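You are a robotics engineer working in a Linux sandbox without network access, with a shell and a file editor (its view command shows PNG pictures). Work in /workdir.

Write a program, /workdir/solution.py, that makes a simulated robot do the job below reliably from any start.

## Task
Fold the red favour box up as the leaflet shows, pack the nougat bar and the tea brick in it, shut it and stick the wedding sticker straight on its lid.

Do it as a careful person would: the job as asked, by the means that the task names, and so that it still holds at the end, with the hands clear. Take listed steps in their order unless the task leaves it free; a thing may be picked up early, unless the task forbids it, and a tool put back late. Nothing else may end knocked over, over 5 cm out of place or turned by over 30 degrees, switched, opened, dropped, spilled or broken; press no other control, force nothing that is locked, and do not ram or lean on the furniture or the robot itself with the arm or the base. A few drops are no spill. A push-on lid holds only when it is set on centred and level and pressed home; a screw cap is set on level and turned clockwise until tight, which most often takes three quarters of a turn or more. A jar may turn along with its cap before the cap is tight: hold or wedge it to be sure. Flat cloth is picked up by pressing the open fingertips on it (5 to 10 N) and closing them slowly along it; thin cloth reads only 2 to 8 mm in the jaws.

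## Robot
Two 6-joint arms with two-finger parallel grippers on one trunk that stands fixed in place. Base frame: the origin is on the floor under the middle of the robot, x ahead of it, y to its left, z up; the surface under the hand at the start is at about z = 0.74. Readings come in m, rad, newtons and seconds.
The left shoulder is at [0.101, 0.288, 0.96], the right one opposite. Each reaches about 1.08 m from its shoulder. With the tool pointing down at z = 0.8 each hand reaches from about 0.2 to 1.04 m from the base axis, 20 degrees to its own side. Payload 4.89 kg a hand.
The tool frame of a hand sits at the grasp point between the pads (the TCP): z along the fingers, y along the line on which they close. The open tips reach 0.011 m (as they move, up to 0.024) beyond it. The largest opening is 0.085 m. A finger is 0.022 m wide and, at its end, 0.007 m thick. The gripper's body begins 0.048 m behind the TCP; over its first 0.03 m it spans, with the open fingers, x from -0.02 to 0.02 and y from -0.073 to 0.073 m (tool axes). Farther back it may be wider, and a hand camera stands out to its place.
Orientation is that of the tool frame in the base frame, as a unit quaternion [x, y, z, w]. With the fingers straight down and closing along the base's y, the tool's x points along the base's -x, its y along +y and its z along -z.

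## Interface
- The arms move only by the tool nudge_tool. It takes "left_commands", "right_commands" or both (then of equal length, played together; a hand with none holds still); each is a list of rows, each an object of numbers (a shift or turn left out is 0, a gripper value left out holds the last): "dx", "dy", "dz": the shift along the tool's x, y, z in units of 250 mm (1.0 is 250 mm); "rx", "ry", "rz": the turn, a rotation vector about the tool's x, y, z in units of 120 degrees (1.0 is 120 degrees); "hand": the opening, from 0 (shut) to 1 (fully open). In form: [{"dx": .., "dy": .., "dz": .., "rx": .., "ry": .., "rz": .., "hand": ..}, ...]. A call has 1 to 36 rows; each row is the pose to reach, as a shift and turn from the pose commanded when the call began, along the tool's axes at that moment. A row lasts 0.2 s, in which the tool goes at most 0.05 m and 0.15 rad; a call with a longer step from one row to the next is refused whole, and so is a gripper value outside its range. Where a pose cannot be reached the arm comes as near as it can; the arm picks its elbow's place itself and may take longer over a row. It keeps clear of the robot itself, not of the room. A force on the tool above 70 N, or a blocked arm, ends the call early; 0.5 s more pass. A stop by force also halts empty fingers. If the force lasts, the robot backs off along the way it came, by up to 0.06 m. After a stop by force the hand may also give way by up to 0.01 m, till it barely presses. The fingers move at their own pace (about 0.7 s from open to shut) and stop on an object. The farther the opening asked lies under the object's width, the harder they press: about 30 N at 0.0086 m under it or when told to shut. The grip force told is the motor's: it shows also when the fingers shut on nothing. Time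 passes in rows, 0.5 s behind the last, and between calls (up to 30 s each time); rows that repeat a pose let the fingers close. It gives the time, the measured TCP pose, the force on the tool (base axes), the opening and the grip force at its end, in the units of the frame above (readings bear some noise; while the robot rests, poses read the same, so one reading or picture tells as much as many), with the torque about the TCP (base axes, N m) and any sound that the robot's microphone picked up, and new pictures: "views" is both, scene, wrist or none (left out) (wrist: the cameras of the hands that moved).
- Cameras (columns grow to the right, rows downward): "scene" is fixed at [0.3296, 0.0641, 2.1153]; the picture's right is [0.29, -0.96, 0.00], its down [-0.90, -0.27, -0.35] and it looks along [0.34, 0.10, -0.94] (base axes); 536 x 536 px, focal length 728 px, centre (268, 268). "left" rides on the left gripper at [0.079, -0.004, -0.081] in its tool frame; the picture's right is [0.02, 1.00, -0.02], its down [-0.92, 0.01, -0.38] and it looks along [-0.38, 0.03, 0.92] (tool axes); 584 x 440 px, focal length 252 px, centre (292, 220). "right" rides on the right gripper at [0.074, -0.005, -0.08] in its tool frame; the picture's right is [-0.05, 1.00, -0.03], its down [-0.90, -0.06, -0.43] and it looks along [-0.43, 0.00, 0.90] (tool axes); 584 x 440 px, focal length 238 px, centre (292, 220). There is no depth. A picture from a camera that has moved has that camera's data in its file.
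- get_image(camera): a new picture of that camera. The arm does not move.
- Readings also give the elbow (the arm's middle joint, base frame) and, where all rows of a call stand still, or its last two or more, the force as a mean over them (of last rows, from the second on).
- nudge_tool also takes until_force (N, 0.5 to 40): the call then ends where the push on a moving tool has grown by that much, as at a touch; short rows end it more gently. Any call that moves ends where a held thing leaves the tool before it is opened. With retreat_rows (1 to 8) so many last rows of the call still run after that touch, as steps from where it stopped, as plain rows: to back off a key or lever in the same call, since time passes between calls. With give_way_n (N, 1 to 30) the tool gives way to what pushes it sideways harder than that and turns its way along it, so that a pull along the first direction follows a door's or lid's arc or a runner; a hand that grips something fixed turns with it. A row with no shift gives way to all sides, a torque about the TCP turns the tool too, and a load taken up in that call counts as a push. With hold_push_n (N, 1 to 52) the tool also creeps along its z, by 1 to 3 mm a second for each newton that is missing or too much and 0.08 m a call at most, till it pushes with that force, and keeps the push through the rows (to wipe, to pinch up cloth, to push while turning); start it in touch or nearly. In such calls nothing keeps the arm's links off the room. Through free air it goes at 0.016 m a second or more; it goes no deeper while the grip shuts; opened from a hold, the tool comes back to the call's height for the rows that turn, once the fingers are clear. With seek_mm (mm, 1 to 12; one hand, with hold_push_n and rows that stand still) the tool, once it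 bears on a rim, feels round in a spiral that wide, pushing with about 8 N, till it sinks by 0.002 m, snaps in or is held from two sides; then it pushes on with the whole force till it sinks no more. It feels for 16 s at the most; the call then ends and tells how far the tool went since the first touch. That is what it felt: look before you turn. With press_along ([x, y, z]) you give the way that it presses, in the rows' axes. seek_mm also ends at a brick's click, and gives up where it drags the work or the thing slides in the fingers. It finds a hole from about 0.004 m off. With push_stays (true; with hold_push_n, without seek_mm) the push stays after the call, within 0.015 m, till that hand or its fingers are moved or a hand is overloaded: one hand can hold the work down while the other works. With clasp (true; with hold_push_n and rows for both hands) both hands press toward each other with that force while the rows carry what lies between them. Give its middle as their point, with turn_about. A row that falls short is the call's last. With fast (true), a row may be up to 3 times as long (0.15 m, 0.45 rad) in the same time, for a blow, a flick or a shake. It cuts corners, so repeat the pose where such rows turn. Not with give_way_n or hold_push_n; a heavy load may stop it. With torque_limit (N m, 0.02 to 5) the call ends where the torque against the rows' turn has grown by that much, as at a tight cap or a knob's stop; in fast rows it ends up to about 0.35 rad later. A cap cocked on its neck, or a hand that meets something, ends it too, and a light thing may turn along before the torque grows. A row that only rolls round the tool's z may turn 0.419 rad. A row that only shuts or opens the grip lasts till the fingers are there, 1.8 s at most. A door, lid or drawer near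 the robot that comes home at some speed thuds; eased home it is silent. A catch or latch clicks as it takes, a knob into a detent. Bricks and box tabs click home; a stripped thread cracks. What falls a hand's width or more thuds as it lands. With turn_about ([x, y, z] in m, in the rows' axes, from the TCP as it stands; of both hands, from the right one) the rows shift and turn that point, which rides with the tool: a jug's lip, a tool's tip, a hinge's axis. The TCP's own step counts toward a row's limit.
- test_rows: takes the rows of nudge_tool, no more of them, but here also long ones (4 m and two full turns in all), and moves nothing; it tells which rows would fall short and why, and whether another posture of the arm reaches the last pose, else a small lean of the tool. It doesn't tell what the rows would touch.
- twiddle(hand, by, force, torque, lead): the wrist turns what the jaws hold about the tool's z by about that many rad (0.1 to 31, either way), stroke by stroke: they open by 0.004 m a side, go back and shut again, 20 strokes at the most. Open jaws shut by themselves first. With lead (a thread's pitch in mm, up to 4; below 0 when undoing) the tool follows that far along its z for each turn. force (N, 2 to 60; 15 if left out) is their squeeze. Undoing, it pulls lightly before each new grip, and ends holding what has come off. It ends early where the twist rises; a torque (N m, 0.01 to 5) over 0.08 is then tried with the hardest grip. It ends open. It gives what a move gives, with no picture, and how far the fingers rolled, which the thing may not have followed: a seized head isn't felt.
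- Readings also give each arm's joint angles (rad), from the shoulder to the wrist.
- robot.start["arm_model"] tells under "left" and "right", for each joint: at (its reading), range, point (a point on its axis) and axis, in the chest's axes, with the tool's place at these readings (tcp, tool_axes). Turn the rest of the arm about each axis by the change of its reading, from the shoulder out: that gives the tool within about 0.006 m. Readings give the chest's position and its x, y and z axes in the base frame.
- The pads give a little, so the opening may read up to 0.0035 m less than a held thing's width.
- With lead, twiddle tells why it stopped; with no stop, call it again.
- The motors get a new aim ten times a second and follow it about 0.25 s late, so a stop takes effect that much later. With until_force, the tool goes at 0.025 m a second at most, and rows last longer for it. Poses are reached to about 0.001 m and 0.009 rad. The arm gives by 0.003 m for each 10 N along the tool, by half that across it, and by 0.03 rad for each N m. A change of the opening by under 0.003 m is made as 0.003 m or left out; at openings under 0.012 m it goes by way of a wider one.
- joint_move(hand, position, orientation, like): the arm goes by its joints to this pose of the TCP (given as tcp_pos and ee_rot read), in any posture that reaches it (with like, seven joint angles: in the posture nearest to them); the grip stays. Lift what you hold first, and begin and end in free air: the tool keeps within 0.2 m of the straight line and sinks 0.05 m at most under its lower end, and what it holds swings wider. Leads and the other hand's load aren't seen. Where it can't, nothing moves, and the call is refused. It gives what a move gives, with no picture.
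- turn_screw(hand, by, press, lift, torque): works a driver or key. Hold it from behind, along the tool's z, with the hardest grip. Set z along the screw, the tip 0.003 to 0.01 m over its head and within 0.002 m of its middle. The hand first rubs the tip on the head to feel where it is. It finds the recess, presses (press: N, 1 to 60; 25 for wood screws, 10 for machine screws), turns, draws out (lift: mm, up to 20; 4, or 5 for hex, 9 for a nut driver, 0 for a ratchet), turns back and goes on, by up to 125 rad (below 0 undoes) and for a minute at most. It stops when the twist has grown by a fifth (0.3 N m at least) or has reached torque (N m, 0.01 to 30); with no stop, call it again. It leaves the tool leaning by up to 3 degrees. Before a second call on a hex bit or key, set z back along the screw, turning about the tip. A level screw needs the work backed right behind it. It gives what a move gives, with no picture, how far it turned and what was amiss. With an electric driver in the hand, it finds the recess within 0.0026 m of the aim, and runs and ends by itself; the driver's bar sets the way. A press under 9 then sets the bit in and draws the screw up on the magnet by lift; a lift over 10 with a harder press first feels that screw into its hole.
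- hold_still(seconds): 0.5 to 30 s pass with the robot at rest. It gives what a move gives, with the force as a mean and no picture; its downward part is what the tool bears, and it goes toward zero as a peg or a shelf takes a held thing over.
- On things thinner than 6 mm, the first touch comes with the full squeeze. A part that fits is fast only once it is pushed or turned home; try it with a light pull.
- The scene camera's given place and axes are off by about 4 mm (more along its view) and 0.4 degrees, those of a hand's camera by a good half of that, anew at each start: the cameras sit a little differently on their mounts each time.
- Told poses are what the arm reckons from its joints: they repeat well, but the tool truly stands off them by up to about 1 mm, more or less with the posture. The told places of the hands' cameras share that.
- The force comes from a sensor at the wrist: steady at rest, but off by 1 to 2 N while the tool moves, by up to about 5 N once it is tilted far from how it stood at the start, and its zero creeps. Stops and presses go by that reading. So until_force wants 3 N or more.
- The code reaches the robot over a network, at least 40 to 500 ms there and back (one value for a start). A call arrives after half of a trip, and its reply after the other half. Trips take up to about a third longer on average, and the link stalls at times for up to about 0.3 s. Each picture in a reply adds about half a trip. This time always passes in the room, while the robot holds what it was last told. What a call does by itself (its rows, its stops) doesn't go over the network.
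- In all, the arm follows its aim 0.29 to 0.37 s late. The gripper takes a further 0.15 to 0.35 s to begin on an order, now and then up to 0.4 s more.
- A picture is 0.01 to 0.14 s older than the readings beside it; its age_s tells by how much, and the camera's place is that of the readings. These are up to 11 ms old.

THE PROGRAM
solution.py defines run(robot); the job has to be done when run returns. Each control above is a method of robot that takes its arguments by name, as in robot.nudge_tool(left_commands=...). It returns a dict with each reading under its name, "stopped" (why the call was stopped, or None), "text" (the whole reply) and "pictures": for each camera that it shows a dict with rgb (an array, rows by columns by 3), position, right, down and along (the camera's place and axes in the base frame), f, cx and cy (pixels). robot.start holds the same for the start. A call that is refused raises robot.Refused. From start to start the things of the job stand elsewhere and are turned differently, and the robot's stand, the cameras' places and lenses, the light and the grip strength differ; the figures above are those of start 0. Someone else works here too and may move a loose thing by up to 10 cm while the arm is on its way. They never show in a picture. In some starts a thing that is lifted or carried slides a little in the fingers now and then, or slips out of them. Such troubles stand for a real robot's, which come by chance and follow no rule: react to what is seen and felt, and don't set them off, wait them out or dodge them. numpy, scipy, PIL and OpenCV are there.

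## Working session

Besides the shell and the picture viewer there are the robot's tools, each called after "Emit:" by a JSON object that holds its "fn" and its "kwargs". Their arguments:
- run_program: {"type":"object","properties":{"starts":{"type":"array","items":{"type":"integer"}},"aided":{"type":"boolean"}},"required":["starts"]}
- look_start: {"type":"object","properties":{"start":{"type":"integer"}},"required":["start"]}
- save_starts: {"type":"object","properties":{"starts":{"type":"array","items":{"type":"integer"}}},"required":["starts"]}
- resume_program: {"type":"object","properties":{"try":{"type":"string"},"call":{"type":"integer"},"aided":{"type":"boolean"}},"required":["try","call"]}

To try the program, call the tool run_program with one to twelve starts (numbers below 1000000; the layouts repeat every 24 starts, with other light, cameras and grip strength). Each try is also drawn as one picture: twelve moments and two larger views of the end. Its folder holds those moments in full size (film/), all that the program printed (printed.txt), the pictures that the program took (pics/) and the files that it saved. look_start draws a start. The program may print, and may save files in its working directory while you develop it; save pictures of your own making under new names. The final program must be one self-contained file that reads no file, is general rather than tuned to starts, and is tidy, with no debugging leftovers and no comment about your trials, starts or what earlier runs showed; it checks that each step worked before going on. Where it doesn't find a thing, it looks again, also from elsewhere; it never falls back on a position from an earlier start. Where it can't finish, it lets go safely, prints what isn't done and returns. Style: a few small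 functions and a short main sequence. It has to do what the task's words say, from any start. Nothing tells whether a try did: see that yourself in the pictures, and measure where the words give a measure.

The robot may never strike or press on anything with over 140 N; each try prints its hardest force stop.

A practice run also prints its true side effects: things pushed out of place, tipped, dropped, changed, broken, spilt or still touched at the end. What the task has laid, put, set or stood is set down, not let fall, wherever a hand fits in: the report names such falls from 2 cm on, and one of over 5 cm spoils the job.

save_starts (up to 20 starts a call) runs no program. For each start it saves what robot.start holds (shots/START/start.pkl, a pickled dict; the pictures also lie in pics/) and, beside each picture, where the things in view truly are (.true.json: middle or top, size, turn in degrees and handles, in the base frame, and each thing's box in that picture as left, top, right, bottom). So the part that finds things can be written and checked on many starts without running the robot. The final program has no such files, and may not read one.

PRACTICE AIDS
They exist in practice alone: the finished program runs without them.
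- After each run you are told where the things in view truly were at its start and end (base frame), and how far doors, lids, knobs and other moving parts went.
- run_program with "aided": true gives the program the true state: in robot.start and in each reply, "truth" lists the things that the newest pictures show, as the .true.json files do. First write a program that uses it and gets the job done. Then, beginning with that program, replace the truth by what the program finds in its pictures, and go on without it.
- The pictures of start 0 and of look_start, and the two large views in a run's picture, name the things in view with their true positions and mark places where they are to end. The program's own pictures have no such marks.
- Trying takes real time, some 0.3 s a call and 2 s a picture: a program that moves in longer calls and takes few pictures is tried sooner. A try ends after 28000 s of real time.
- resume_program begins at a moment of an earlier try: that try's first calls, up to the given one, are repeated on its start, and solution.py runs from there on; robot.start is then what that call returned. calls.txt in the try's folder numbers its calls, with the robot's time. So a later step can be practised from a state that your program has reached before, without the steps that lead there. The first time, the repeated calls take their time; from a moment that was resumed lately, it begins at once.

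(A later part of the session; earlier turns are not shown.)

```bash
cd /workdir && cat src/d_fold.py
```

```text
def bear_on(hand, frame, place, axes, gap, force):
    """Comes down on this place and keeps pressing on it."""
    hand.move(frame, (place + 30 * Z, axes, gap), (place + 15 * Z,))
    check(hand.touch(frame, -25 * Z, 4), 'the card is not under the hand')
    hand.press(force)


def let_go(hand, frame, height):
    hand.shift(frame, 20 * Z, step=10)
    hand.shift(frame, (height - hand.tip(frame)[2]) * Z)


def hold_side_flap(job, side):
    """The wide open fingers keep the blank from turning as well as from sliding."""
    box, hand = job.box, job.hand[side]
    place, axes = np.array([0, side * (box.L / 2 + box.H + 29), CARD]), tool(-90 * side, 0, side * 6)
    hand.move(box, (place + [-10, 0, 107], axes, 85))
    bear_on(hand, box, place, axes, 85, 45)


def hold_floor(job, side):
    box, hand = job.box, job.hand[side]
    place, axes = np.array([35 - box.W / 2, side * (box.L / 2 - 72), CARD]), tool(0, -8, side * 8)
    hand.move(box, ((-40, side * 120, 100), axes, 0), ((-32, place[1], 100),))
    bear_on(hand, box, place, axes, 0, 45)


def grip_side(job, side):
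    box, hand = job.box, job.hand[side]
    place = np.array([32 - box.W / 2, side * (box.L / 2 - 3.5), box.H - 18])
    hand.move(box, (place + 50 * Z, tool(0, -25), 34))
    hand.move(box, (place,), (None, None, 0), *[STILL] * 5, step=12)
    check(6 < hand.width < 13, 'the side wall is not between the fingers')


def hold_rim(job, side, force=40):
    """Bears on the outer edge of a side wall, clear of the lid and of what goes into the box."""
    box, hand = job.box, job.hand[side]
    place = np.array([-14, side * (box.L / 2 + 5), box.H])
    hand.move(box, (place + [0, side * 30, 60], tool(-90 * side, 0, side * 25), 44), (place + 12 * Z,))
    check(hand.touch(box, -20 * Z), 'the rim is not under the hand')
    hand.press(force, box.axes @ [0, -side * .2, 0])


def stand_by(job, side, x=-20):
    """The open hand waits over its end of the box, from where its camera sees the walls."""
    job.hand[side].move(job.box, ((x, side * (job.box.L / 2 + 45), 125), tool(0, -10, side * 10), 85))


def is_folded(job, side, flap, expected, enough):
    """Whether the flap stands at a wide enough angle; if it seems not to, the hand looks from another place."""
    for x in (-20, -70):
        stand_by(job, side, x)
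        if job.angle(flap, expected, -50) > enough:
            return True
    return False


def leave_box(job, side):
    box, hand = job.box, job.hand[side]
    if 2 < hand.width < 14:
        hand.grip(26)
    let_go(hand, box, box.H + 40)
    hand.move(box, ((-30, side * (box.L / 2 + 65), 120),))
    stand_by(job, side)


def change_hands(job, side):
    leave_box(job, -side)
    job.look()
    grip_side(job, side)


def nearer_hand(job):
    return max(SIDES, key=lambda side: job.hand[side].slack(job.box, 130 * X, tool()) + 20 * side)


def pinch(hand, box, *way):
    """Shuts the fingers at the end of the way; if no card is between them, they open and rise."""
    hand.move(box, *way, (None, None, 0), *[STILL] * 6, step=10)
    caught = .8 < hand.width < 6
    if not caught:
        hand.grip(20)
        let_go(hand, box, hand.tip(box)[2] + 60)
    return caught


def front_wall_inset(job):
    """How far the middle part of the front wall's edge lies within the table."""
    box = job.box
    return job.edge.local(box.world([(-box.W / 2 - box.H, y, 0) for y in (-35, 35)]))[:, 0].max()


def draw_to_edge(job, side):
    """Drags the blank until its front wall overhangs the table, and keeps it down."""
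    box, hand = job.box, job.hand[side]
    place = np.array([box.W / 2 - 37, side * 25, CARD])
    for _ in range(4):
        bear_on(hand, box, place, tool(-90 * side, 0, side * 35), 50, 12)
        hand.push(job.edge, -Z, 12, (hand.tip(job.edge) - max(front_wall_inset(job) + 20, 0) * X,), step=5, push_stays=True)
        hand.press(40)
        job.look()
        if np.linalg.norm(hand.tip(box) - place) < 12 and front_wall_inset(job) < -12:
            return
        let_go(hand, box, 50)
    raise Trouble('the blank does not slide')


def take_front_wall(job, side):
    """Lifts the front wall from below, where it overhangs the table, and takes hold of it."""
    box, hand = job.box, job.hand[side]
    crease = np.array([-box.W / 2, side * 26, 0])

    def under_edge(angle, off=0):
        axes = tool(0, np.interp(angle, [20, 55], [-22, 0]))
        return crease + box.H * (Z * sin(angle) - X * cos(angle)) + axes @ [11 + off, 0, 12], axes, 0

    draw_to_edge(job, -side)
    for _ in range(5):
        hand.move(box, (crease + [-box.H - 25, side * 40, 90], tool(0, -22), 0), (under_edge(0, 12)[0] + 34 * Z,))
        if hand.move(box, under_edge(0, 12), step=5, until_force=8):
            hand.shift(box, [-60, 0, 60])
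            job.edge.origin = job.edge.world(-15 * X)
            let_go(job.hand[-side], box, 30)
            draw_to_edge(job, -side)
            continue
        hand.move(box, *map(under_edge, span(0, 85, 5)), *[STILL] * 10, step=6)
        hand.move(box, (crease + [-box.H - 15, 0, box.H],), (crease + [-38, 0, box.H + 15], tool(-90 * side, 0, side * 15), 60))
        way = (crease + [-35, 0, 22],), (crease + [-20, 0, 24],), (crease + (box.H - 22) * Z,)
        if job.angle(('wall', FRONT), 45, 0) > 25 and pinch(hand, box, *way):
            return
    raise Trouble('the front wall does not come up')


def reach_lacking(job, spot, first):
    """By how much the farthest moves of the folding would fall short with the blank at this spot."""
    L, W, H = job.box.L, job.box.W, job.box.H
    poses = [(-first, (W / 2 + H + 38, -first * 70, 80), tool(0, 0, -first * 35)),
             (first, (W / 2 + .8 * (H + W) + 20, first * (L / 2 + 15), 125), tool(0, -15, first * 42)),
             (first, (.85 * W, first * 26, W + H - 25), tool(0, 0, first * 15)), (LEFT, (-20, 0, 90), tool(0, 10))]
    poses += [(side, (W / 2 + 32, side * (L / 2 + 65), 70), tool(0, 0, side * 52)) for side in SIDES]
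    return sum(2 * max(15 - job.hand[side].slack(spot, tip, axes), 0) for side, tip, axes in poses)


def crowding(spot, things, areas):
    """How far the things come into these areas (near x, far x, half width) about the spot."""
    x, y, _ = spot.local([thing.outline() for thing in things]).T
    depths = [np.minimum(np.minimum(x - near, far - x), wide - abs(y)) for near, far, wide in areas]
    return np.maximum(np.max(depths, axis=(0, 1)), 0).sum()


def best_spot(job):
    """Where the blank lies well on the table, in reach of both hands and clear of the other things."""
    box, edge, (L, W, H) = job.box, job.edge, (job.box.L, job.box.W, job.box.H)
    sticker, bars = job.sticker(), job.loose_bars(2)
    feeder = Block(sticker.world(40 * X), sticker.yaw, np.add(FEEDER, 10 * X))
    blank = [(-W / 2, W / 2, L / 2 + 2 * H + 8), (-W / 2 - 20, 1.5 * W + H - 20, L / 2 + 47), (0, 1.5 * W + 2 * H - 9, L / 2 - 16)]
    fingers = [(-25, 25, L / 2 + H + 105), (0, W / 2 + 60, L / 2 + 80)] + [(a - 10, b + 10, c + 10) for a, b, c in blank]
    hands = [(-70, 70, L / 2 + 2 * H + 80), (0, W / 2 + 110, L / 2 + 190), (0, W / 2 + H + 80, 200), (0, 2 * (W + H) - 40, L / 2 + 30)]
    corners = [(-W / 2 + back, side * y, 0) for side in SIDES for back, y in ((0, L / 2), (30, L / 2 + 2 * H))]
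    depth, across, _ = edge.local(box.origin)
    start = edge.world([min(depth, depth - front_wall_inset(job) - 20), across, 0])

    def cost(spot):
        halfway = Frame((spot.origin + start) / 2, (spot.yaw + box.yaw) / 2)
        return (3 * max(32 - edge.local(spot.world(corners))[:, 0].min(), 0) + 4 * crowding(spot, [feeder], hands)
                + 3 * crowding(spot, bars, fingers) + crowding(halfway, [feeder, *bars], blank)
                + .03 * np.linalg.norm(spot.origin - start) + .05 * abs(spot.yaw - box.yaw))

    spots = [Frame(edge.world([x, across + y, 0]), edge.yaw + turn) for x in span(depth + 10, W / 2 + 28, 12)
             for y in span(-240, 240, 15) for turn in span(-24, 24, 3)]
    best = (np.inf,)
    for least, spot in sorted(zip(map(cost, spots), spots), key=lambda entry: entry[0]):
        if least >= best[0]:
            break
        for first in SIDES:
            best = min(best, (least + reach_lacking(job, spot, first), spot, first), key=lambda entry: entry[0])
    return best[1:]


def slide_blank(job, side, spot):
    """Draws the blank to the spot by its front wall."""
    box, hand, other = job.box, job.hand[side], job.hand[-side]
    let_go(other, box, 30)
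    other.move(box, ((40, -side * 70, 70), None, 0))
    other.move(spot, ((0, -side * 240, 130), tool(0, -10, -side * 20)))
    tip, axes = hand.tip(box), hand.axes(box)
    hand.shift(box, 3 * Z)
    hand.move(spot, (tip + 3 * Z, axes), (tip,), step=10, turn=2.5)
    box.origin, box.yaw = spot.origin, spot.yaw
    box.folds['wall', FRONT] = 90
    job.look(('wall', FRONT))


def break_back_crease(job, side):
    """Swings the floor up by the front wall while the lid is held down, and lays it back."""
    box, hand, other = job.box, job.hand[side], job.hand[-side]
    centre, x = hand.tip(box) + box.W * X, box.W / 2 + box.H + 38

    def swing(first, last):
        hand.move(box, *[(centre + box.W * (Z * sin(angle) - X * cos(angle)),) for angle in span(first, last, 5)])

    other.move(box, ((x - 50, -side * 90, 110), tool(0, -10, -side * 30), 0), ((x, -side * 60, 80), tool(-90 * side, -5, -side * 35)))
    bear_on(other, box, np.array([x, -side * 60, CARD]), tool(-90 * side, 0, -side * 35), 0, 30)
    swing(0, 110)
    hand.wait(5)
    swing(110, 65)
    let_go(other, box, 40)
    other.move(box, ((x, -side * 110, 95),), ((x - 40, -side * 190, 130),))
    swing(65, 0)


def wall_point(box, end, angle, y, radius=None):
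    """Where the shut fingertips are when they bear on the outside of a long wall."""
    radius = radius or box.H - 11
    return np.array([end * (box.W / 2 + 11 + radius * cos(angle) + 1.5 * sin(angle)), y,
                     CARD + radius * sin(angle) - 1.5 * cos(angle)])


def overfold_wall(job, hand, end, way, outlook):
    """Presses a long wall far past upright, and farther if it springs back too much."""
    box, angle = job.box, 149
    for _ in range(3):
        arc = [(wall_point(box, end, a, hand.side * 35),) for a in span(133, angle, 3)]
        hand.move(box, *way, *arc, step=12)
        for _ in range(5):
            miss = hand.tip(box)[2] - arc[-1][0][2] if hand.force(box)[2] < 45 else 0
            hand.move(box, (hand.tip(box) - .9 * miss * Z,), *[STILL] * 4)
        hand.move(box, *way[::-1], *outlook, step=15)
        rest = job.angle(('wall', end), 85, 50)
        if rest > 80 or angle == 162:
            break
        angle = min(angle + 85 - rest, 162)
        hand.move(box, *outlook[::-1])
    check(75 < rest < 100, 'a long wall does not stay upright')


def raise_back_wall(job, side):
    box, hand = job.box, job.hand[side]
    edge, radius = side * (box.L / 2 - 16), box.H + box.W + 5

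    def under_lid(angle, short=0):
        lean = np.interp(angle, [40, 90], [-15, 0])
        axes = tool(0, lean, side * np.interp(angle, [50, 90], [42, 55]))
        place = box.W / 2 * X + radius * (X * cos(angle) + Z * sin(angle)) + rot(Y, lean) @ [11, edge, -15]
        return place + axes[:, 2] * (25 - short), axes, 0

    check(job.angle(('wall', BACK), 55, 20) > 38, 'the back wall does not come up')
    hand.move(box, under_lid(35, 70), *map(under_lid, span(35, 108, 5)), (wall_point(box, BACK, 108, edge, 140),))
    way = [(wall_point(box, BACK, angle, edge), tool(0, 0, side * 55)) for angle in (65, 108, 120, 133)]
    overfold_wall(job, hand, BACK, [*way[1:], (wall_point(box, BACK, 133, side * 35), tool(0, 0, side * 25))], way[:1])
    behind = box.W / 2 + 55
    hand.move(box, ((behind, edge, 70),), ((behind, edge + side * 30, 90),), ((behind - 5, side * 180, 110),), step=15)


def raise_front_wall(job, side):
    box, hand = job.box, job.hand[side]
    before = -box.W / 2 - 75
    way = [(wall_point(box, FRONT, angle, side * 35),) for angle in span(50, 133, 12)]
    hand.move(box, ((-40, side * 190, 100), tool(0, -10, side * 15)), ((before, side * 35, 90),),
              ((before, side * 35, 15), tool(0, 0, side * 10)), way[0])
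    overfold_wall(job, hand, FRONT, way, [(way[0][0] + 55 * Z,), ((-25, side * 70, 115), tool(0, -10, side * 10))])


def fold_long_walls(job, side, spot):
    """One hand folds, the other keeps the blank down; that one is left on its side flap."""
    box, hand = job.box, job.hand[side]
    take_front_wall(job, side)
    slide_blank(job, side, spot)
    break_back_crease(job, side)
    job.hand[-side].move(box, ((0, -side * (box.L / 2 + box.H + 28), 110), tool(0, 0, -side * 10)))
    hold_side_flap(job, -side)
    hand.grip(70)
    box.folds['wall', FRONT] = 50
    hand.move(box, (hand.tip(box) + [-20, 0, 50],), ((0, side * 190, 150), tool(0, -10, side * 45), 0))
    raise_back_wall(job, side)
    raise_front_wall(job, side)


def turn_front_ear(job, side):
    """Takes the ear between the fingers and turns it in about its crease."""
    box, hand = job.box, job.hand[side]

    def at(angle, gap=4.5, lift=0):
        turn = rot(Y, box.folds['wall', FRONT] - 91) @ rot(Z, -side * angle)
        crease = np.array([-box.W / 2, side * (box.L / 2 - 3.5), lift])
        return crease + turn @ [0, side * (.45 * box.W - 13), box.H - 27], turn @ tool(90 * side), gap

    now = box.folds['ear', FRONT, side]
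    hand.move(box, at(now, 44, 55), at(now, 44), at(now), *[STILL] * 4, *map(at, span(now, 140, 8)), *[STILL] * 15)
    hand.move(box, *map(at, span(140, 82, 8)), at(82, 16), STILL, STILL, at(82, 16, 60))


def sweep_back_ear(job, side):
    """The shut fingers pass under the lid's wing, come behind the ear and sweep it round."""
    box, hand = job.box, job.hand[side]
    behind = 24 + box.H * cos(min(box.folds['wall', BACK], 90)) / 2 - .45 * box.W * sin(min(box.folds['ear', BACK, side], -10))
    way = [((box.W / 2 + x, side * (box.L / 2 - 3.5 + y), z), tool(0, lean_x, side * lean_y), 0)
           for x, y, z, lean_x, lean_y in [
               (-30, 72, 75, 0, 48), (behind, 62, 42, 0, 48), (behind, 26, 15, 0, 50), (0, 28, 15, -3, 50),
               (-20, 26, 16, -10, 50), (-34, 16, 18, -14, 50), (-38, 4, 18, -15, 50), (-38, -12, 18, -15, 50),
               (-34, -23, 15, -15, 49), (-27, -30, 11, -15, 48)]]
    hand.move(box, ((-50, side * (box.L / 2 + 40), 110), tool(0, -5, side * 25), 0), *way[:3])
    hand.move(box, *way[3:], *[STILL] * 20, step=6)
    hand.move(box, *way[-2:4:-1], ((0, side * (box.L / 2 + 40), 50),), step=15)


def fold_ears(job, side):
    stand_by(job, side)
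    job.box.folds.update({('ear', end, side): -12 for end in ENDS})
    for end, fold in ((FRONT, turn_front_ear), (BACK, sweep_back_ear)):
        job.angle(('ear', end, side), -12, -50)
        for _ in range(3):
            fold(job, side)
            if is_folded(job, side, ('ear', end, side), 85, 60):
                break
        check(job.box.folds['ear', end, side] > 45, 'an ear does not stay folded in')


def lift_flap(box, hand, crease, outward, length, axes, force):
    """The shut fingers bear on the flap's cut edge and carry it up round its crease."""
    def ray(angle):
        return outward * cos(angle) + Z * sin(angle)

    edge = crease + outward * (length + 11)
    hand.move(box, (edge - 20 * outward + 45 * Z, axes, 0), (edge - 20 * outward + 12 * Z,))
    hand.touch(box, -11 * Z)
    level = np.clip(hand.tip(box)[2] - 2.3, 0, 2) * Z
    hand.move(box, (edge - 20 * outward + 7 * Z,), (edge + 6 * outward + 7 * Z,), (edge + 6 * outward + level,), step=7)
    hand.move(box, (edge + 5 * outward + level,))
    hand.touch(box, -18 * outward, 3.5)
    hand.touch(box, -5 * Z, 6)
    hand.push(box, -ray(10), force, *[STILL] * 8, push_stays=True)
    centre = hand.tip(box) - length * outward
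    for first, last, step in ((0, 12, 1.5), (12, 32, 3), (32, 54, 4), (54, 74, 4)):
        arc = [(centre + length * ray(angle),) for angle in span(first, last, step)[1:]]
        hand.push(box, -ray((first + last) / 2), force, *arc, push_stays=True)
        if np.linalg.norm(hand.force(box)) < force / 2.5:
            hand.move(box, (centre + length * ray(79) - 12 * Z,), step=5)
            break
    hand.wait(2)
    hand.shift(box, 20 * Z + 3 * outward)


def take_side_flap(job, side):
    """Lifts the end of the side flap and takes hold of it."""
    box, hand, out, angle = job.box, job.hand[side], side * Y, 0
    crease = out * (box.L / 2 + box.H + 3.4)
    for force in (15, 18, 21, 21, 21):
        if angle <= 20:
            hand.move(box, (crease + 40 * out + 110 * Z, tool(-90 * side), 0))
            lift_flap(box, hand, crease, out, box.H + 1, tool(-90 * side), force)
        hand.move(box, (crease + 44 * out + (box.H + 22) * Z, tool(), 70))
        angle = job.angle(('inner', side), max(angle, 35), 0)
        far = np.interp(angle, [45, 62], [44, 20])
        if angle > 20 and pinch(hand, box, (hand.tip(box) + (far - 44) * out,), (crease + far * out + 16 * Z, tool(0, 0, side * 20)),
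                                (crease + .6 * far * out + 20 * Z,), (crease + 3 * out + (box.H - 20) * Z, tool(0, -6))):
            return
    raise Trouble('a side flap does not come up')


def raise_outer_wall(job, side):
    box, hand, out = job.box, job.hand[side], side * Y
    take_side_flap(job, side)
    centre = hand.tip(box) - box.H * out
    hand.move(box, *[(centre + box.H * (out * cos(angle) + Z * sin(angle)),) for angle in span(0, 86, 5)], *[STILL] * 15)
    hand.grip(50)
    hand.shift(box, 40 * Z + 20 * out)
    box.folds.update({('outer', side): 48, ('rim', side): 2, ('inner', side): 34})


def crease_rim(job, side):
    """Tips the inner wall over into the box and presses the rim between the two walls flat."""
    box, hand = job.box, job.hand[side]

    def at(out, up):
        return (-6, side * (box.L / 2 + out + 11), box.H + up), tool(-90 * side, -12), 0

    hand.move(box, at(95, 70), at(95, 10))
    hand.move(box, at(50, 0), at(20, 16), at(-4, 22), at(-14, 14), step=10)
    hand.push(box, -Z, 35, *[STILL] * 5, push_stays=True)
    hand.push(box, -Z, 35, (hand.tip(box) - side * 7 * Y,), *[STILL] * 20, step=1.5, push_stays=True)
    job.rep('pressed', 's' + hand.name[0], [side])
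    hand.move(box, at(-15, 10), at(0, 20), at(60, 20), step=10)


def roll_inner_wall(job, side):
    """Straddles both walls of the side and brings them upright over the ears."""
    box, hand, high = job.box, job.hand[side], job.box.H - 14

    def at(angle, radius, lean, gap, short=0):
        axes = tool(0, -7, side * lean)
        outside = np.array([3, side * (box.L / 2 + radius * cos(angle) + 2), 1.5 + radius * sin(angle)])
        return outside - side * axes[:, 1] * max(gap, 11) / 2 - short * axes[:, 2], axes, gap

    hand.move(box, at(42, high, 45, 55, 50), STILL)
    hand.move(box, at(45, high, 45, 55), at(60, high, 45, 55), at(75, high, 38, 54), at(89, high, 25, 52),
              at(90, high - 3, 0, 52), at(90, high - 16, 0, 48), at(90, 22, 0, 36), STILL, step=5, turn=4)


def press_tabs_home(job, side):
    """The fingers shut the two walls on the ears; the palm presses the rim down while they open again."""
    box, hand = job.box, job.hand[side]

    def at(gap, up=0):
        return (box.W / 2 - 26, side * (box.L / 2 + 2 - max(gap, 11) / 2), box.H - 38 + up), tool(0, -40), gap

    hand.clicks = 0
    for wide in (30, 24, 24):
        hand.move(box, at(wide), STILL, step=3, turn=4)
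        hand.move(box, at(14, 1), at(11, 2), at(0, 5), *[STILL] * 5, step=.5)
        hand.shift(box, .15 * hand.force(box)[1] * Y)
        job.rep('shut %.1f/%.0f' % (hand.width, hand.read('grasp_force')), 's' + hand.name[0], [side])
        hand.push(box, -Z, 50, *[STILL] * 15, (None, None, 24), *[STILL] * 20, push_stays=True)
        hand.shift(box, 30 * Z)
        if hand.clicks >= 2:
            break
    hand.move(box, ((-5, hand.tip(box)[1], box.H + 25),), step=15)
    return hand.clicks


def fold_side(job, side):
    box = job.box
    leave_box(job, side)
    hold_floor(job, -side)
    job.look()
    raise_outer_wall(job, side)
    let_go(job.hand[-side], box, 110)
    if ('outer', -side) in box.folds:
        grip_side(job, -side)
    else:
        hold_side_flap(job, -side)
    job.look(('outer', side), ('inner', side))
    crease_rim(job, side)
    for _ in range(3):
        roll_inner_wall(job, side)
        clicked = press_tabs_home(job, side)
        stand_by(job, side)
        if clicked:
            break
        box.folds.update({('rim', side): 40, ('inner', side): 60})
        job.angle(('outer', side), 60, 30)
    check(clicked, 'the tabs of a side wall do not click home')
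    box.folds.update({(flap, side): 90 for flap in ('outer', 'rim', 'inner')})
    box.folds.update({flap: 90 for end in ENDS for flap in (('wall', end), ('ear', end, side))})
    check(job.angle(('outer', side), 90, 50, 90) > 84, 'a side wall does not hold')


def sweep_wing(job, side, depth):
    """The shut fingers come behind the wing and sweep it round till it nearly lies on the lid."""
    box, hand = job.box, job.hand[side]
    way = [((box.W / 2 + x, side * (box.L / 2 - 10.4 + y), box.H + 2.5 + z), tool(0, lean_x, side * lean_y), 0)
           for x, y, z, lean_x, lean_y in [
               (-58, 85, 52, 0, 50), (30, 80, 50, 0, 50), (30, 32, 32, 0, 50), (0, 32, 32, -3, 50),
               (-24, 28, 32, -10, 48), (-38, 14, 34, -16, 44), (-40, 0, 36, -20, 40), (-38, -14, 36, -24, 35),
               (-30, -28, 36, -28, 25), (depth - 19, -36, 36, -30, 15)]]
    hand.move(box, *way[:3])
    hand.move(box, *way[3:], *[STILL] * 20, step=6)
    job.rep('held', 'slr', [side])
    hand.move(box, *way[-2:4:-1], ((0, side * (box.L / 2 + 40), box.H + 50),), step=15)


def fold_wing(job, side):
    for depth, enough in ((-6, 78), (-6, 66), (-1, 60)):
        sweep_wing(job, side, depth)
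        if is_folded(job, side, ('wing', side), 90, enough):
            return
    raise Trouble('a wing of the lid does not stay folded')


def lid_point(box, lid, tuck, radius, off=0):
    """A point on the tuck flap, or off its outer face, at these angles of the lid and the flap."""
    def ray(angle):
        return Z * cos(angle) - X * sin(angle)

    return [box.W / 2, 0, box.H + 2.5] + (box.W - 3) * ray(lid) + radius * ray(lid + tuck) + off * ray(lid + tuck - 90)


def fold_tuck_flap(job, side):
    """Holds the tuck flap and bends it forward while the lid leans back, out of the way of the packing."""
    box, hand = job.box, job.hand[side]

    def at(part, gap=0, off=0):
        lid, tuck = -68 * part, 112 * part
        return lid_point(box, lid, tuck, box.H - 32 + off) + side * 20 * Y, tool(-90 * side, -lid - tuck, side * 20), gap

    hand.move(box, ((-20, side * 120, 280), at(0)[1], 70), at(0, 70, 45))
    check(pinch(hand, box, at(0, 70)), 'the tuck flap is not between the fingers')
    hand.move(box, *map(at, span(0, 1, .05)), *[STILL] * 15)
    hand.move(box, *map(at, span(1, .58, .07)), at(.58, 30), STILL, STILL, at(.58, 30, 50))
    box.folds.update({'lid': -35, 'tuck': 62})
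    hand.move(box, ((-30, side * 150, 230), tool(0, -15, side * 10)))
    stand_by(job, side)
    job.look('lid', 'tuck')
    check(box.folds['tuck'] > 45, 'the tuck flap does not stay folded')


def fold_box(job):
    box, hands = job.box, job.hand
    spot, first = best_spot(job)
    fold_long_walls(job, first, spot)
    fold_ears(job, first)
    hold_side_flap(job, first)
    let_go(hands[-first], box, 110)
    fold_ears(job, -first)
    fold_side(job, first)
    fold_side(job, -first)
    fold_wing(job, -first)
    change_hands(job, -first)
    fold_wing(job, first)
    side = nearer_hand(job)
    if side != first:
        change_hands(job, first)
    fold_tuck_flap(job, side)
    leave_box(job, -side)


def tuck_lid_in(job, side):
    """Straddles the lid and its tuck flap, guides the flap in behind the front wall and presses the lid down."""
    box, hand = job.box, job.hand[side]

    def at(lid, tuck):
        radius = min(box.H - 24, (box.W - 3) * cos(lid) - 7)
        lean = np.interp(lid, [-30, 0, 20, 54, 64, 75], [15, 0, 0, 20, 20, 12])
        front, across, normal = lid_point(box, lid, tuck, radius, 2.5), rot(Y, -lean) @ X, rot(Y, -lid) @ X
        gap = (lid_point(box, lid, 0, 0, 1.5) - front) @ normal / (across @ normal) if lid > 0 else radius + 2
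        return front + across * gap / 2 + side * 25 * Y, tool(-90 * side, -lean), gap

    place, axes, gap = at(box.folds['lid'] - 4, box.folds['tuck'] - 17)
    hand.move(box, ((-30, side * 120, 260), axes, gap), (place + [-20, 0, 55],), (place + 30 * Z,), (place,))
    way = [(-20, 75), (0, 88), (20, 102), (32, 110), (44, 118)]
    hand.move(box, *[at(lid, tuck) for lid, tuck in way if lid > box.folds['lid'] - 4], at(50, 120), step=8)
    job.rep('above', 's' + hand.name[0], [side])
    if not hand.move(box, at(57, 120), at(63, 117), at(69, 111), at(75, 104), step=4, until_force=15):
        job.rep('in', 's' + hand.name[0], [side])
        hand.move(box, ((18 - box.W / 2, side * 25, box.H + 12), tool(-90 * side, 0, side * 5), 50), step=4, until_force=30)
        hand.touch(box, -14 * Z, 10)
        hand.push(box, -Z, 15, *[STILL] * 25)
        job.rep('closed', 's' + hand.name[0], [side])
    went_down = hand.tip(box)[2] < box.H + 5
    hand.shift(box, 85 * Z, step=10)
    return went_down


def shut_lid(job):
    box, side = job.box, nearer_hand(job)
    for _ in range(3):
        job.look('lid', 'tuck')
        hold_rim(job, -side)
        went_down = tuck_lid_in(job, side)
        stand_by(job, side)
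        leave_box(job, -side)
        box.folds['tuck'] = 80
        if job.angle('lid', 90, 35, 90) > 75:
            check(went_down, 'the lid does not go all the way down')
            return box.folds.update(lid=90, tuck=90)
    raise Trouble('the lid does not stay shut')
```

Emit:
{"fn": "run_program", "kwargs": {"starts": [1033,1019,132,133,134,135,136,137,138,139,140,141]}}

```text
start 1033: the program ran to its end; ended at 1150 s after 508 calls; force stops 0; side effects: none; picture: runs/084_start1033/film.png
truly, at the start (base frame, m): red favour box middle [0.739, -0.2, 0.733], turned -84.0 degrees; nougat bar middle [1.026, 0.049, 0.742], turned -157.0 degrees; red favour box inside top [0.744, -0.199, 0.735], turned -84.0 degrees; tea brick middle [0.793, 0.138, 0.742], turned -158.0 degrees; wedding sticker middle [0.715, -0.544, 0.806], turned -118.0 degrees; red favour box right front ear middle [0.665, -0.329, 0.733], turned to -0.0 degrees (shut 90.0, open 0.0); red favour box right wall top middle [0.758, -0.366, 0.733], turned to 0.0 degrees (shut 90.0, open 0.0); red favour box right outer wall middle [0.754, -0.33, 0.733], turned to -0.0 degrees (shut 90.0, open 0.0); red favour box right inner wall middle [0.761, -0.401, 0.733], turned to 0.0 degrees (shut 90.0, open 0.0); red favour box front wall middle [0.651, -0.21, 0.733], turned to 0.0 degrees (shut 90.0, open 0.0); label feeder middle [0.755, -0.565, 0.769], turned -118.0 degrees; red favour box right back ear middle [0.84, -0.31, 0.733], turned to 0.0 degrees (shut 90.0, open 0.0); red favour box left front ear middle [0.639, -0.09, 0.733], turned to -0.0 degrees (shut 90.0, open 0.0); red favour box back wall middle [0.828, -0.19, 0.733], turned to -0.0 degrees (shut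 90.0, open 0.0); red favour box left inner wall middle [0.717, 0.001, 0.733], turned to 0.0 degrees (shut 90.0, open 0.0); red favour box left wall top middle [0.721, -0.034, 0.733], turned to 0.0 degrees (shut 90.0, open 0.0)
truly, at the end (base frame, m): wedding sticker middle [0.736, -0.161, 0.797], turned -96.0 degrees; red favour box right wall top middle [0.725, -0.235, 0.798], turned to 87.3 degrees (shut 90.0, open 0.0); red favour box right outer wall middle [0.725, -0.238, 0.766], turned to 89.6 degrees (shut 90.0, open 0.0); red favour box right inner wall middle [0.726, -0.231, 0.766], turned to 92.0 degrees (shut 90.0, open 0.0); red favour box right lid wing middle [0.727, -0.226, 0.771], turned to 90.7 degrees (shut 90.0, open 0.0); red favour box front wall middle [0.673, -0.136, 0.765], turned to 89.4 degrees (shut 90.0, open 0.0); red favour box tuck flap middle [0.676, -0.136, 0.764], turned to 88.1 degrees (shut 90.0, open 0.0); label feeder middle [0.755, -0.565, 0.769], turned -118.0 degrees
truly, parts that move: red favour box right front ear turns from 90 (shut) to 0 (open) degrees: -0 at the start, -27.8 to 139.2 on the way, 89.5 at the end; red favour box right wall top turns from 90 (shut) to 0 (open) degrees: 0 at the start, -3 to 90.1 on the way, 87.3 at the end; red favour box right outer wall turns from 90 (shut) to 0 (open) degrees: -0 at the start, -0 to 91.2 on the way, 89.6 at the end; red favour box right inner wall turns from 90 (shut) to 0 (open) degrees: 0 at the start, 0 to 110.8 on the way, 92 at the end; red favour box front wall turns from 90 (shut) to 0 (open) degrees: 0 at the start, -19.6 to 148.3 on the way, 89.4 at the end; red favour box right back ear turns from 90 (shut) to 0 (open) degrees: 0 at the start, -27.9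 to 153.3 on the way, 89.5 at the end; red favour box left front ear turns from 90 (shut) to 0 (open) degrees: -0 at the start, -27.8 to 140.2 on the way, 89.5 at the end; red favour box back wall turns from 90 (shut) to 0 (open) degrees: -0 at the start, -0 to 148.4 on the way, 90.9 at the end
The box is folded, packed and shut, and the sticker is on its lid.

start 1019: the program ran to its end; ended at 1117 s after 500 calls; force stops 0; side effects: none; picture: runs/084_start1019/film.png
truly, at the start (base frame, m): red favour box middle [0.747, -0.036, 0.742], turned -71.0 degrees; nougat bar middle [0.863, 0.383, 0.75], turned 95.0 degrees; red favour box inside top [0.75, -0.035, 0.743], turned -71.0 degrees; tea brick middle [0.978, 0.182, 0.75], turned -162.0 degrees; wedding sticker middle [0.754, -0.33, 0.814], turned -86.0 degrees; red favour box left inner wall middle [0.682, 0.149, 0.742], turned to 0.0 degrees (shut 90.0, open 0.0); red favour box left wall top middle [0.693, 0.117, 0.742], turned to 0.0 degrees (shut 90.0, open 0.0); red favour box front wall middle [0.666, -0.064, 0.742], turned to 0.0 degrees (shut 90.0, open 0.0); red favour box left outer wall middle [0.704, 0.085, 0.742], turned to -0.0 degrees (shut 90.0, open 0.0); red favour box right front ear middle [0.706, -0.174, 0.742], turned to -0.0 degrees (shut 90.0, open 0.0); red favour box left front ear middle [0.629, 0.047, 0.742], turned to -0.0 degrees (shut 90.0, open 0.0); red favour box left back ear middle [0.787, 0.102, 0.742], turned to 0.0 degrees (shut 90.0, open 0.0); red favour box right outer wall middle [0.789, -0.157, 0.742], turned to -0.0 degrees (shut 90.0, open 0.0); red favour box right wall top middle [0.8, -0.189, 0.742], turned to 0.0 degrees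 (shut 90.0, open 0.0); label feeder middle [0.799, -0.327, 0.778], turned -86.0 degrees; red favour box right inner wall middle [0.811, -0.221, 0.742], turned to 0.0 degrees (shut 90.0, open 0.0)
truly, at the end (base frame, m): wedding sticker middle [0.725, 0.021, 0.803], turned -84.0 degrees; red favour box left wall top middle [0.714, 0.135, 0.804], turned to 90.1 degrees (shut 90.0, open 0.0)
truly, parts that move: red favour box left inner wall turns from 90 (shut) to 0 (open) degrees: 0 at the start, 0 to 109 on the way, 89.3 at the end; red favour box left wall top turns from 90 (shut) to 0 (open) degrees: 0 at the start, -3.2 to 92.5 on the way, 90.1 at the end; red favour box front wall turns from 90 (shut) to 0 (open) degrees: 0 at the start, -19.2 to 147 on the way, 89.4 at the end; red favour box left outer wall turns from 90 (shut) to 0 (open) degrees: -0 at the start, -0 to 91.9 on the way, 89.6 at the end; red favour box right front ear turns from 90 (shut) to 0 (open) degrees: -0 at the start, -24.7 to 140.4 on the way, 89.5 at the end; red favour box left front ear turns from 90 (shut) to 0 (open) degrees: -0 at the start, -24.5 to 140.2 on the way, 89.5 at the end; red favour box left back ear turns from 90 (shut) to 0 (open) degrees: 0 at the start, -27.8 to 156.5 on the way, 89.5 at the end; red favour box right outer wall turns from 90 (shut) to 0 (open) degrees: -0 at the start, -1.5 to 90.4 on the way, 89.6 at the end
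The box is folded, packed and shut, and the sticker is on its lid.

start 132: the program ran to its end; ended at 1145 s after 488 calls; force stops 0; side effects: none; picture: runs/084_start132/film.png
truly, at the start (base frame, m): red favour box middle [0.751, 0.062, 0.747], turned -63.0 degrees; nougat bar middle [0.936, 0.443, 0.755], turned -94.0 degrees; red favour box inside top [0.755, 0.064, 0.748], turned -63.0 degrees; tea brick middle [0.71, 0.421, 0.755], turned 32.0 degrees; wedding sticker middle [0.942, -0.15, 0.82], turned -97.0 degrees; red favour box left inner wall middle [0.661, 0.237, 0.747], turned to 0.0 degrees (shut 90.0, open 0.0); red favour box left wall top middle [0.676, 0.207, 0.747], turned to 0.0 degrees (shut 90.0, open 0.0); red favour box left back ear middle [0.774, 0.208, 0.747], turned to 0.0 degrees (shut 90.0, open 0.0); red favour box left outer wall middle [0.692, 0.176, 0.747], turned to -0.0 degrees (shut 90.0, open 0.0); red favour box left lid wing middle [0.857, 0.24, 0.747], turned to 0.0 degrees (shut 90.0, open 0.0); red favour box right front ear middle [0.729, -0.084, 0.747], turned to -0.0 degrees (shut 90.0, open 0.0); red favour box front wall middle [0.673, 0.022, 0.747], turned to 0.0 degrees (shut 90.0, open 0.0); red favour box left front ear middle [0.619, 0.128, 0.747], turned to -0.0 degrees (shut 90.0, open 0.0); red favour box right outer wall middle [0.81, -0.052, 0.747], turned to -0.0 degrees (shut 90.0, open 0.0); red favour box right wall top middle [0.826, -0.082, 0.747], turned to 0.0 degrees (shut 90.0, open 0.0); red favour box back wall middle [0.83, 0.103, 0.747], turned to -0.0 degrees (shut 90.0, open 0.0)
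truly, at the end (base frame, m): wedding sticker middle [0.715, 0.056, 0.808], turned -88.0 degrees; red favour box left wall top middle [0.71, 0.172, 0.809], turned to 89.7 degrees (shut 90.0, open 0.0); red favour box left inner wall middle [0.71, 0.168, 0.778], turned to 89.6 degrees (shut 90.0, open 0.0)
truly, parts that move: red favour box left inner wall turns from 90 (shut) to 0 (open) degrees: 0 at the start, 0 to 111 on the way, 89.6 at the end; red favour box left wall top turns from 90 (shut) to 0 (open) degrees: 0 at the start, -3.1 to 92.2 on the way, 89.7 at the end; red favour box left back ear turns from 90 (shut) to 0 (open) degrees: 0 at the start, -27.8 to 161.2 on the way, 89.6 at the end; red favour box left outer wall turns from 90 (shut) to 0 (open) degrees: -0 at the start, -0.1 to 92.4 on the way, 89.6 at the end; red favour box left lid wing turns from 90 (shut) to 0 (open) degrees: 0 at the start, 0 to 154.4 on the way, 89.8 at the end; red favour box right front ear turns from 90 (shut) to 0 (open) degrees: -0 at the start, -25.8 to 139.8 on the way, 89.5 at the end; red favour box front wall turns from 90 (shut) to 0 (open) degrees: 0 at the start, -19.1 to 147.3 on the way, 89.4 at the end; red favour box left front ear turns from 90 (shut) to 0 (open) degrees: -0 at the start, -25.8 to 138.2 on the way, 89.5 at the end
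The box is folded, packed and shut, and the sticker is on its lid.

start 133: the program ran to its end; ended at 1137 s after 486 calls; force stops 0; side effects: none; picture: runs/084_start133/film.png
truly, at the start (base frame, m): red favour box middle [0.739, 0.126, 0.737], turned -67.0 degrees; nougat bar middle [0.833, 0.411, 0.746], turned 89.0 degrees; red favour box inside top [0.743, 0.127, 0.739], turned -67.0 degrees; tea brick middle [0.762, 0.571, 0.746], turned 61.0 degrees; wedding sticker middle [0.975, -0.108, 0.81], turned -62.0 degrees; red favour box left inner wall middle [0.658, 0.314, 0.737], turned to 0.0 degrees (shut 90.0, open 0.0); red favour box left wall top middle [0.672, 0.282, 0.737], turned to 0.0 degrees (shut 90.0, open 0.0); red favour box left outer wall middle [0.686, 0.249, 0.737], turned to -0.0 degrees (shut 90.0, open 0.0); red favour box left front ear middle [0.613, 0.204, 0.737], turned to -0.0 degrees (shut 90.0, open 0.0); red favour box left back ear middle [0.769, 0.271, 0.737], turned to 0.0 degrees (shut 90.0, open 0.0); red favour box right front ear middle [0.709, -0.02, 0.737], turned to -0.0 degrees (shut 90.0, open 0.0); red favour box front wall middle [0.66, 0.091, 0.737], turned to 0.0 degrees (shut 90.0, open 0.0); red favour box left lid wing middle [0.852, 0.299, 0.737], turned to 0.0 degrees (shut 90.0, open 0.0); red favour box right outer wall middle [0.792, 0.003, 0.737], turned to -0.0 degrees (shut 90.0, open 0.0); red favour box right wall top middle [0.807, -0.03, 0.737], turned to 0.0 degrees (shut 90.0, open 0.0); red favour box right inner wall middle [0.821, -0.063, 0.737], turned to 0.0 degrees (shut 90.0, open 0.0)
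truly, at the end (base frame, m): wedding sticker middle [0.685, 0.103, 0.802], turned -81.0 degrees; red favour box left wall top middle [0.664, 0.218, 0.803], turned to 88.7 degrees (shut 90.0, open 0.0); red favour box left outer wall middle [0.663, 0.221, 0.77], turned to 89.6 degrees (shut 90.0, open 0.0); red favour box left lid wing middle [0.666, 0.21, 0.776], turned to 90.3 degrees (shut 90.0, open 0.0); red favour box front wall middle [0.625, 0.112, 0.77], turned to 89.4 degrees (shut 90.0, open 0.0); red favour box tuck flap middle [0.628, 0.113, 0.769], turned to 88.1 degrees (shut 90.0, open 0.0); red favour box lid middle [0.679, 0.121, 0.8], turned to 91.5 degrees (shut 90.0, open 0.0)
truly, parts that move: red favour box left inner wall turns from 90 (shut) to 0 (open) degrees: 0 at the start, 0 to 110.5 on the way, 90.7 at the end; red favour box left wall top turns from 90 (shut) to 0 (open) degrees: 0 at the start, -3.3 to 90.9 on the way, 88.7 at the end; red favour box left outer wall turns from 90 (shut) to 0 (open) degrees: -0 at the start, -0 to 90.7 on the way, 89.6 at the end; red favour box left front ear turns from 90 (shut) to 0 (open) degrees: -0 at the start, -26.8 to 140.1 on the way, 89.5 at the end; red favour box left back ear turns from 90 (shut) to 0 (open) degrees: 0 at the start, -28.3 to 156 on the way, 89.5 at the end; red favour box right front ear turns from 90 (shut) to 0 (open) degrees: -0 at the start, -26.8 to 140 on the way, 89.5 at the end; red favour box front wall turns from 90 (shut) to 0 (open) degrees: 0 at the start, -18.8 to 147.7 on the way, 89.4 at the end; red favour box left lid wing turns from 90 (shut) to 0 (open) degrees: 0 at the start, 0 to 155.4 on the way, 90.3 at the end
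The box is folded, packed and shut, and the sticker is on its lid.

start 134: the program ran to its end; ended at 1160 s after 499 calls; force stops 0; side effects: none; picture: runs/084_start134/film.png
truly, at the start (base frame, m): red favour box middle [0.761, -0.074, 0.75], turned -77.0 degrees; nougat bar middle [0.958, 0.214, 0.758], turned -152.0 degrees; red favour box inside top [0.765, -0.073, 0.751], turned -77.0 degrees; tea brick middle [0.8, 0.322, 0.758], turned -13.0 degrees; wedding sticker middle [0.886, -0.313, 0.823], turned -90.0 degrees; red favour box right front ear middle [0.706, -0.203, 0.75], turned to -0.0 degrees (shut 90.0, open 0.0); red favour box right inner wall middle [0.803, -0.259, 0.75], turned to 0.0 degrees (shut 90.0, open 0.0); red favour box right wall top middle [0.795, -0.227, 0.75], turned to 0.0 degrees (shut 90.0, open 0.0); red favour box right outer wall middle [0.788, -0.194, 0.75], turned to -0.0 degrees (shut 90.0, open 0.0); red favour box front wall middle [0.679, -0.093, 0.75], turned to 0.0 degrees (shut 90.0, open 0.0); red favour box left front ear middle [0.655, 0.018, 0.75], turned to -0.0 degrees (shut 90.0, open 0.0); red favour box left inner wall middle [0.719, 0.111, 0.75], turned to 0.0 degrees (shut 90.0, open 0.0); red favour box right back ear middle [0.866, -0.166, 0.75], turned to 0.0 degrees (shut 90.0, open 0.0); label feeder middle [0.931, -0.313, 0.786], turned -90.0 degrees; red favour box left wall top middle [0.726, 0.079, 0.75], turned to 0.0 degrees (shut 90.0, open 0.0); red favour box left outer wall middle [0.733, 0.046, 0.75], turned to -0.0 degrees (shut 90.0, open 0.0)
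truly, at the end (base frame, m): wedding sticker middle [0.697, -0.063, 0.81], turned -94.0 degrees; red favour box right wall top middle [0.69, -0.131, 0.81], turned to 91.9 degrees (shut 90.0, open 0.0); red favour box right outer wall middle [0.689, -0.134, 0.78], turned to 89.5 degrees (shut 90.0, open 0.0); red favour box right inner wall middle [0.69, -0.127, 0.78], turned to 87.4 degrees (shut 90.0, open 0.0); red favour box right lid wing middle [0.691, -0.122, 0.786], turned to 91.5 degrees (shut 90.0, open 0.0)
truly, parts that move: red favour box right front ear turns from 90 (shut) to 0 (open) degrees: -0 at the start, -27.3 to 137.7 on the way, 89.5 at the end; red favour box right inner wall turns from 90 (shut) to 0 (open) degrees: 0 at the start, 0 to 109.2 on the way, 87.4 at the end; red favour box right wall top turns from 90 (shut) to 0 (open) degrees: 0 at the start, -3.3 to 94.4 on the way, 91.9 at the end; red favour box right outer wall turns from 90 (shut) to 0 (open) degrees: -0 at the start, -3.9 to 90.4 on the way, 89.5 at the end; red favour box front wall turns from 90 (shut) to 0 (open) degrees: 0 at the start, -18.5 to 147.9 on the way, 89.4 at the end; red favour box left front ear turns from 90 (shut) to 0 (open) degrees: -0 at the start, -27.3 to 139.8 on the way, 89.5 at the end; red favour box left inner wall turns from 90 (shut) to 0 (open) degrees: 0 at the start, 0 to 110 on the way, 89.1 at the end; red favour box right back ear turns from 90 (shut) to 0 (open) degrees: 0 at the start, -29.3 to 153.2 on the way, 89.5 at the end
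The box is folded, packed and shut, and the sticker is on its lid.

start 135: the program ran to its end; ended at 1050 s after 484 calls; force stops 0; side effects: none; picture: runs/084_start135/film.png
truly, at the start (base frame, m): red favour box middle [0.763, 0.123, 0.736], turned -84.0 degrees; nougat bar middle [0.833, 0.36, 0.744], turned 98.0 degrees; red favour box inside top [0.768, 0.124, 0.737], turned -84.0 degrees; tea brick middle [0.702, 0.414, 0.744], turned -162.0 degrees; wedding sticker middle [0.985, -0.273, 0.809], turned -71.0 degrees; red favour box right front ear middle [0.689, -0.006, 0.736], turned to -0.0 degrees (shut 90.0, open 0.0); red favour box left front ear middle [0.663, 0.233, 0.736], turned to -0.0 degrees (shut 90.0, open 0.0); red favour box right inner wall middle [0.785, -0.074, 0.736], turned to 0.0 degrees (shut 90.0, open 0.0); red favour box right wall top middle [0.781, -0.04, 0.736], turned to 0.0 degrees (shut 90.0, open 0.0); red favour box left inner wall middle [0.742, 0.32, 0.736], turned to 0.0 degrees (shut 90.0, open 0.0); red favour box front wall middle [0.675, 0.113, 0.736], turned to 0.0 degrees (shut 90.0, open 0.0); red favour box right outer wall middle [0.778, -0.006, 0.736], turned to -0.0 degrees (shut 90.0, open 0.0); red favour box left wall top middle [0.745, 0.286, 0.736], turned to 0.0 degrees (shut 90.0, open 0.0); red favour box left outer wall middle [0.749, 0.252, 0.736], turned to -0.0 degrees (shut 90.0, open 0.0); red favour box right back ear middle [0.864, 0.013, 0.736], turned to 0.0 degrees (shut 90.0, open 0.0); red favour box left back ear middle [0.838, 0.252, 0.736], turned to 0.0 degrees (shut 90.0, open 0.0)
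truly, at the end (base frame, m): wedding sticker middle [0.698, 0.095, 0.797], turned -87.0 degrees; red favour box left wall top middle [0.691, 0.211, 0.798], turned to 89.0 degrees (shut 90.0, open 0.0); red favour box left inner wall middle [0.691, 0.207, 0.767], turned to 90.3 degrees (shut 90.0, open 0.0); red favour box front wall middle [0.637, 0.113, 0.767], turned to 89.4 degrees (shut 90.0, open 0.0); red favour box tuck flap middle [0.64, 0.113, 0.766], turned to 88.1 degrees (shut 90.0, open 0.0); red favour box lid middle [0.696, 0.116, 0.796], turned to 91.5 degrees (shut 90.0, open 0.0)
truly, parts that move: red favour box right front ear turns from 90 (shut) to 0 (open) degrees: -0 at the start, -26.5 to 139.5 on the way, 89.5 at the end; red favour box left front ear turns from 90 (shut) to 0 (open) degrees: -0 at the start, -26.5 to 138.8 on the way, 89.5 at the end; red favour box right inner wall turns from 90 (shut) to 0 (open) degrees: 0 at the start, 0 to 110.1 on the way, 87.1 at the end; red favour box right wall top turns from 90 (shut) to 0 (open) degrees: 0 at the start, -3.2 to 94.5 on the way, 92.2 at the end; red favour box left inner wall turns from 90 (shut) to 0 (open) degrees: 0 at the start, 0 to 110.9 on the way, 90.3 at the end; red favour box front wall turns from 90 (shut) to 0 (open) degrees: 0 at the start, -18.9 to 147.6 on the way, 89.4 at the end; red favour box right outer wall turns from 90 (shut) to 0 (open) degrees: -0 at the start, -1.6 to 90.4 on the way, 89.6 at the end; red favour box left wall top turns from 90 (shut) to 0 (open) degrees: 0 at the start, -3.2 to 91.5 on the way, 89 at the end
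The box is folded, packed and shut, and the sticker is on its lid.

start 136: the program ran to its end; ended at 1006 s after 477 calls; force stops 0; side effects: none; picture: runs/084_start136/film.png
truly, at the start (base frame, m): red favour box middle [0.708, 0.178, 0.747], turned -89.0 degrees; nougat bar middle [0.696, 0.559, 0.755], turned -104.0 degrees; red favour box inside top [0.712, 0.178, 0.748], turned -89.0 degrees; tea brick middle [0.838, 0.501, 0.755], turned 172.0 degrees; wedding sticker middle [0.844, -0.121, 0.82], turned -81.0 degrees; red favour box right front ear middle [0.627, 0.061, 0.747], turned to -0.0 degrees (shut 90.0, open 0.0); red favour box right inner wall middle [0.711, -0.011, 0.747], turned to 0.0 degrees (shut 90.0, open 0.0); red favour box right wall top middle [0.71, 0.021, 0.747], turned to 0.0 degrees (shut 90.0, open 0.0); red favour box right outer wall middle [0.71, 0.053, 0.747], turned to -0.0 degrees (shut 90.0, open 0.0); red favour box left front ear middle [0.624, 0.293, 0.747], turned to -0.0 degrees (shut 90.0, open 0.0); red favour box front wall middle [0.625, 0.177, 0.747], turned to 0.0 degrees (shut 90.0, open 0.0); red favour box left inner wall middle [0.705, 0.367, 0.747], turned to 0.0 degrees (shut 90.0, open 0.0); red favour box left wall top middle [0.706, 0.335, 0.747], turned to 0.0 degrees (shut 90.0, open 0.0); red favour box left outer wall middle [0.706, 0.303, 0.747], turned to -0.0 degrees (shut 90.0, open 0.0); red favour box right back ear middle [0.792, 0.063, 0.747], turned to 0.0 degrees (shut 90.0, open 0.0); red favour box back wall middle [0.792, 0.179, 0.747], turned to -0.0 degrees (shut 90.0, open 0.0)
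truly, at the end (base frame, m): wedding sticker middle [0.674, 0.199, 0.805], turned -89.0 degrees; red favour box left wall top middle [0.669, 0.312, 0.805], turned to 90.8 degrees (shut 90.0, open 0.0); red favour box left inner wall middle [0.669, 0.308, 0.776], turned to 88.5 degrees (shut 90.0, open 0.0); red favour box front wall middle [0.619, 0.217, 0.776], turned to 89.4 degrees (shut 90.0, open 0.0); red favour box tuck flap middle [0.622, 0.217, 0.775], turned to 88.1 degrees (shut 90.0, open 0.0); red favour box lid middle [0.674, 0.22, 0.803], turned to 91.5 degrees (shut 90.0, open 0.0); red favour box back wall middle [0.727, 0.222, 0.776], turned to 91.0 degrees (shut 90.0, open 0.0); red favour box right wall top middle [0.678, 0.128, 0.805], turned to 91.8 degrees (shut 90.0, open 0.0); red favour box right lid wing middle [0.679, 0.136, 0.782], turned to 90.3 degrees (shut 90.0, open 0.0); red favour box right inner wall middle [0.678, 0.131, 0.776], turned to 87.4 degrees (shut 90.0, open 0.0); red favour box right outer wall middle [0.678, 0.124, 0.776], turned to 89.5 degrees (shut 90.0, open 0.0)
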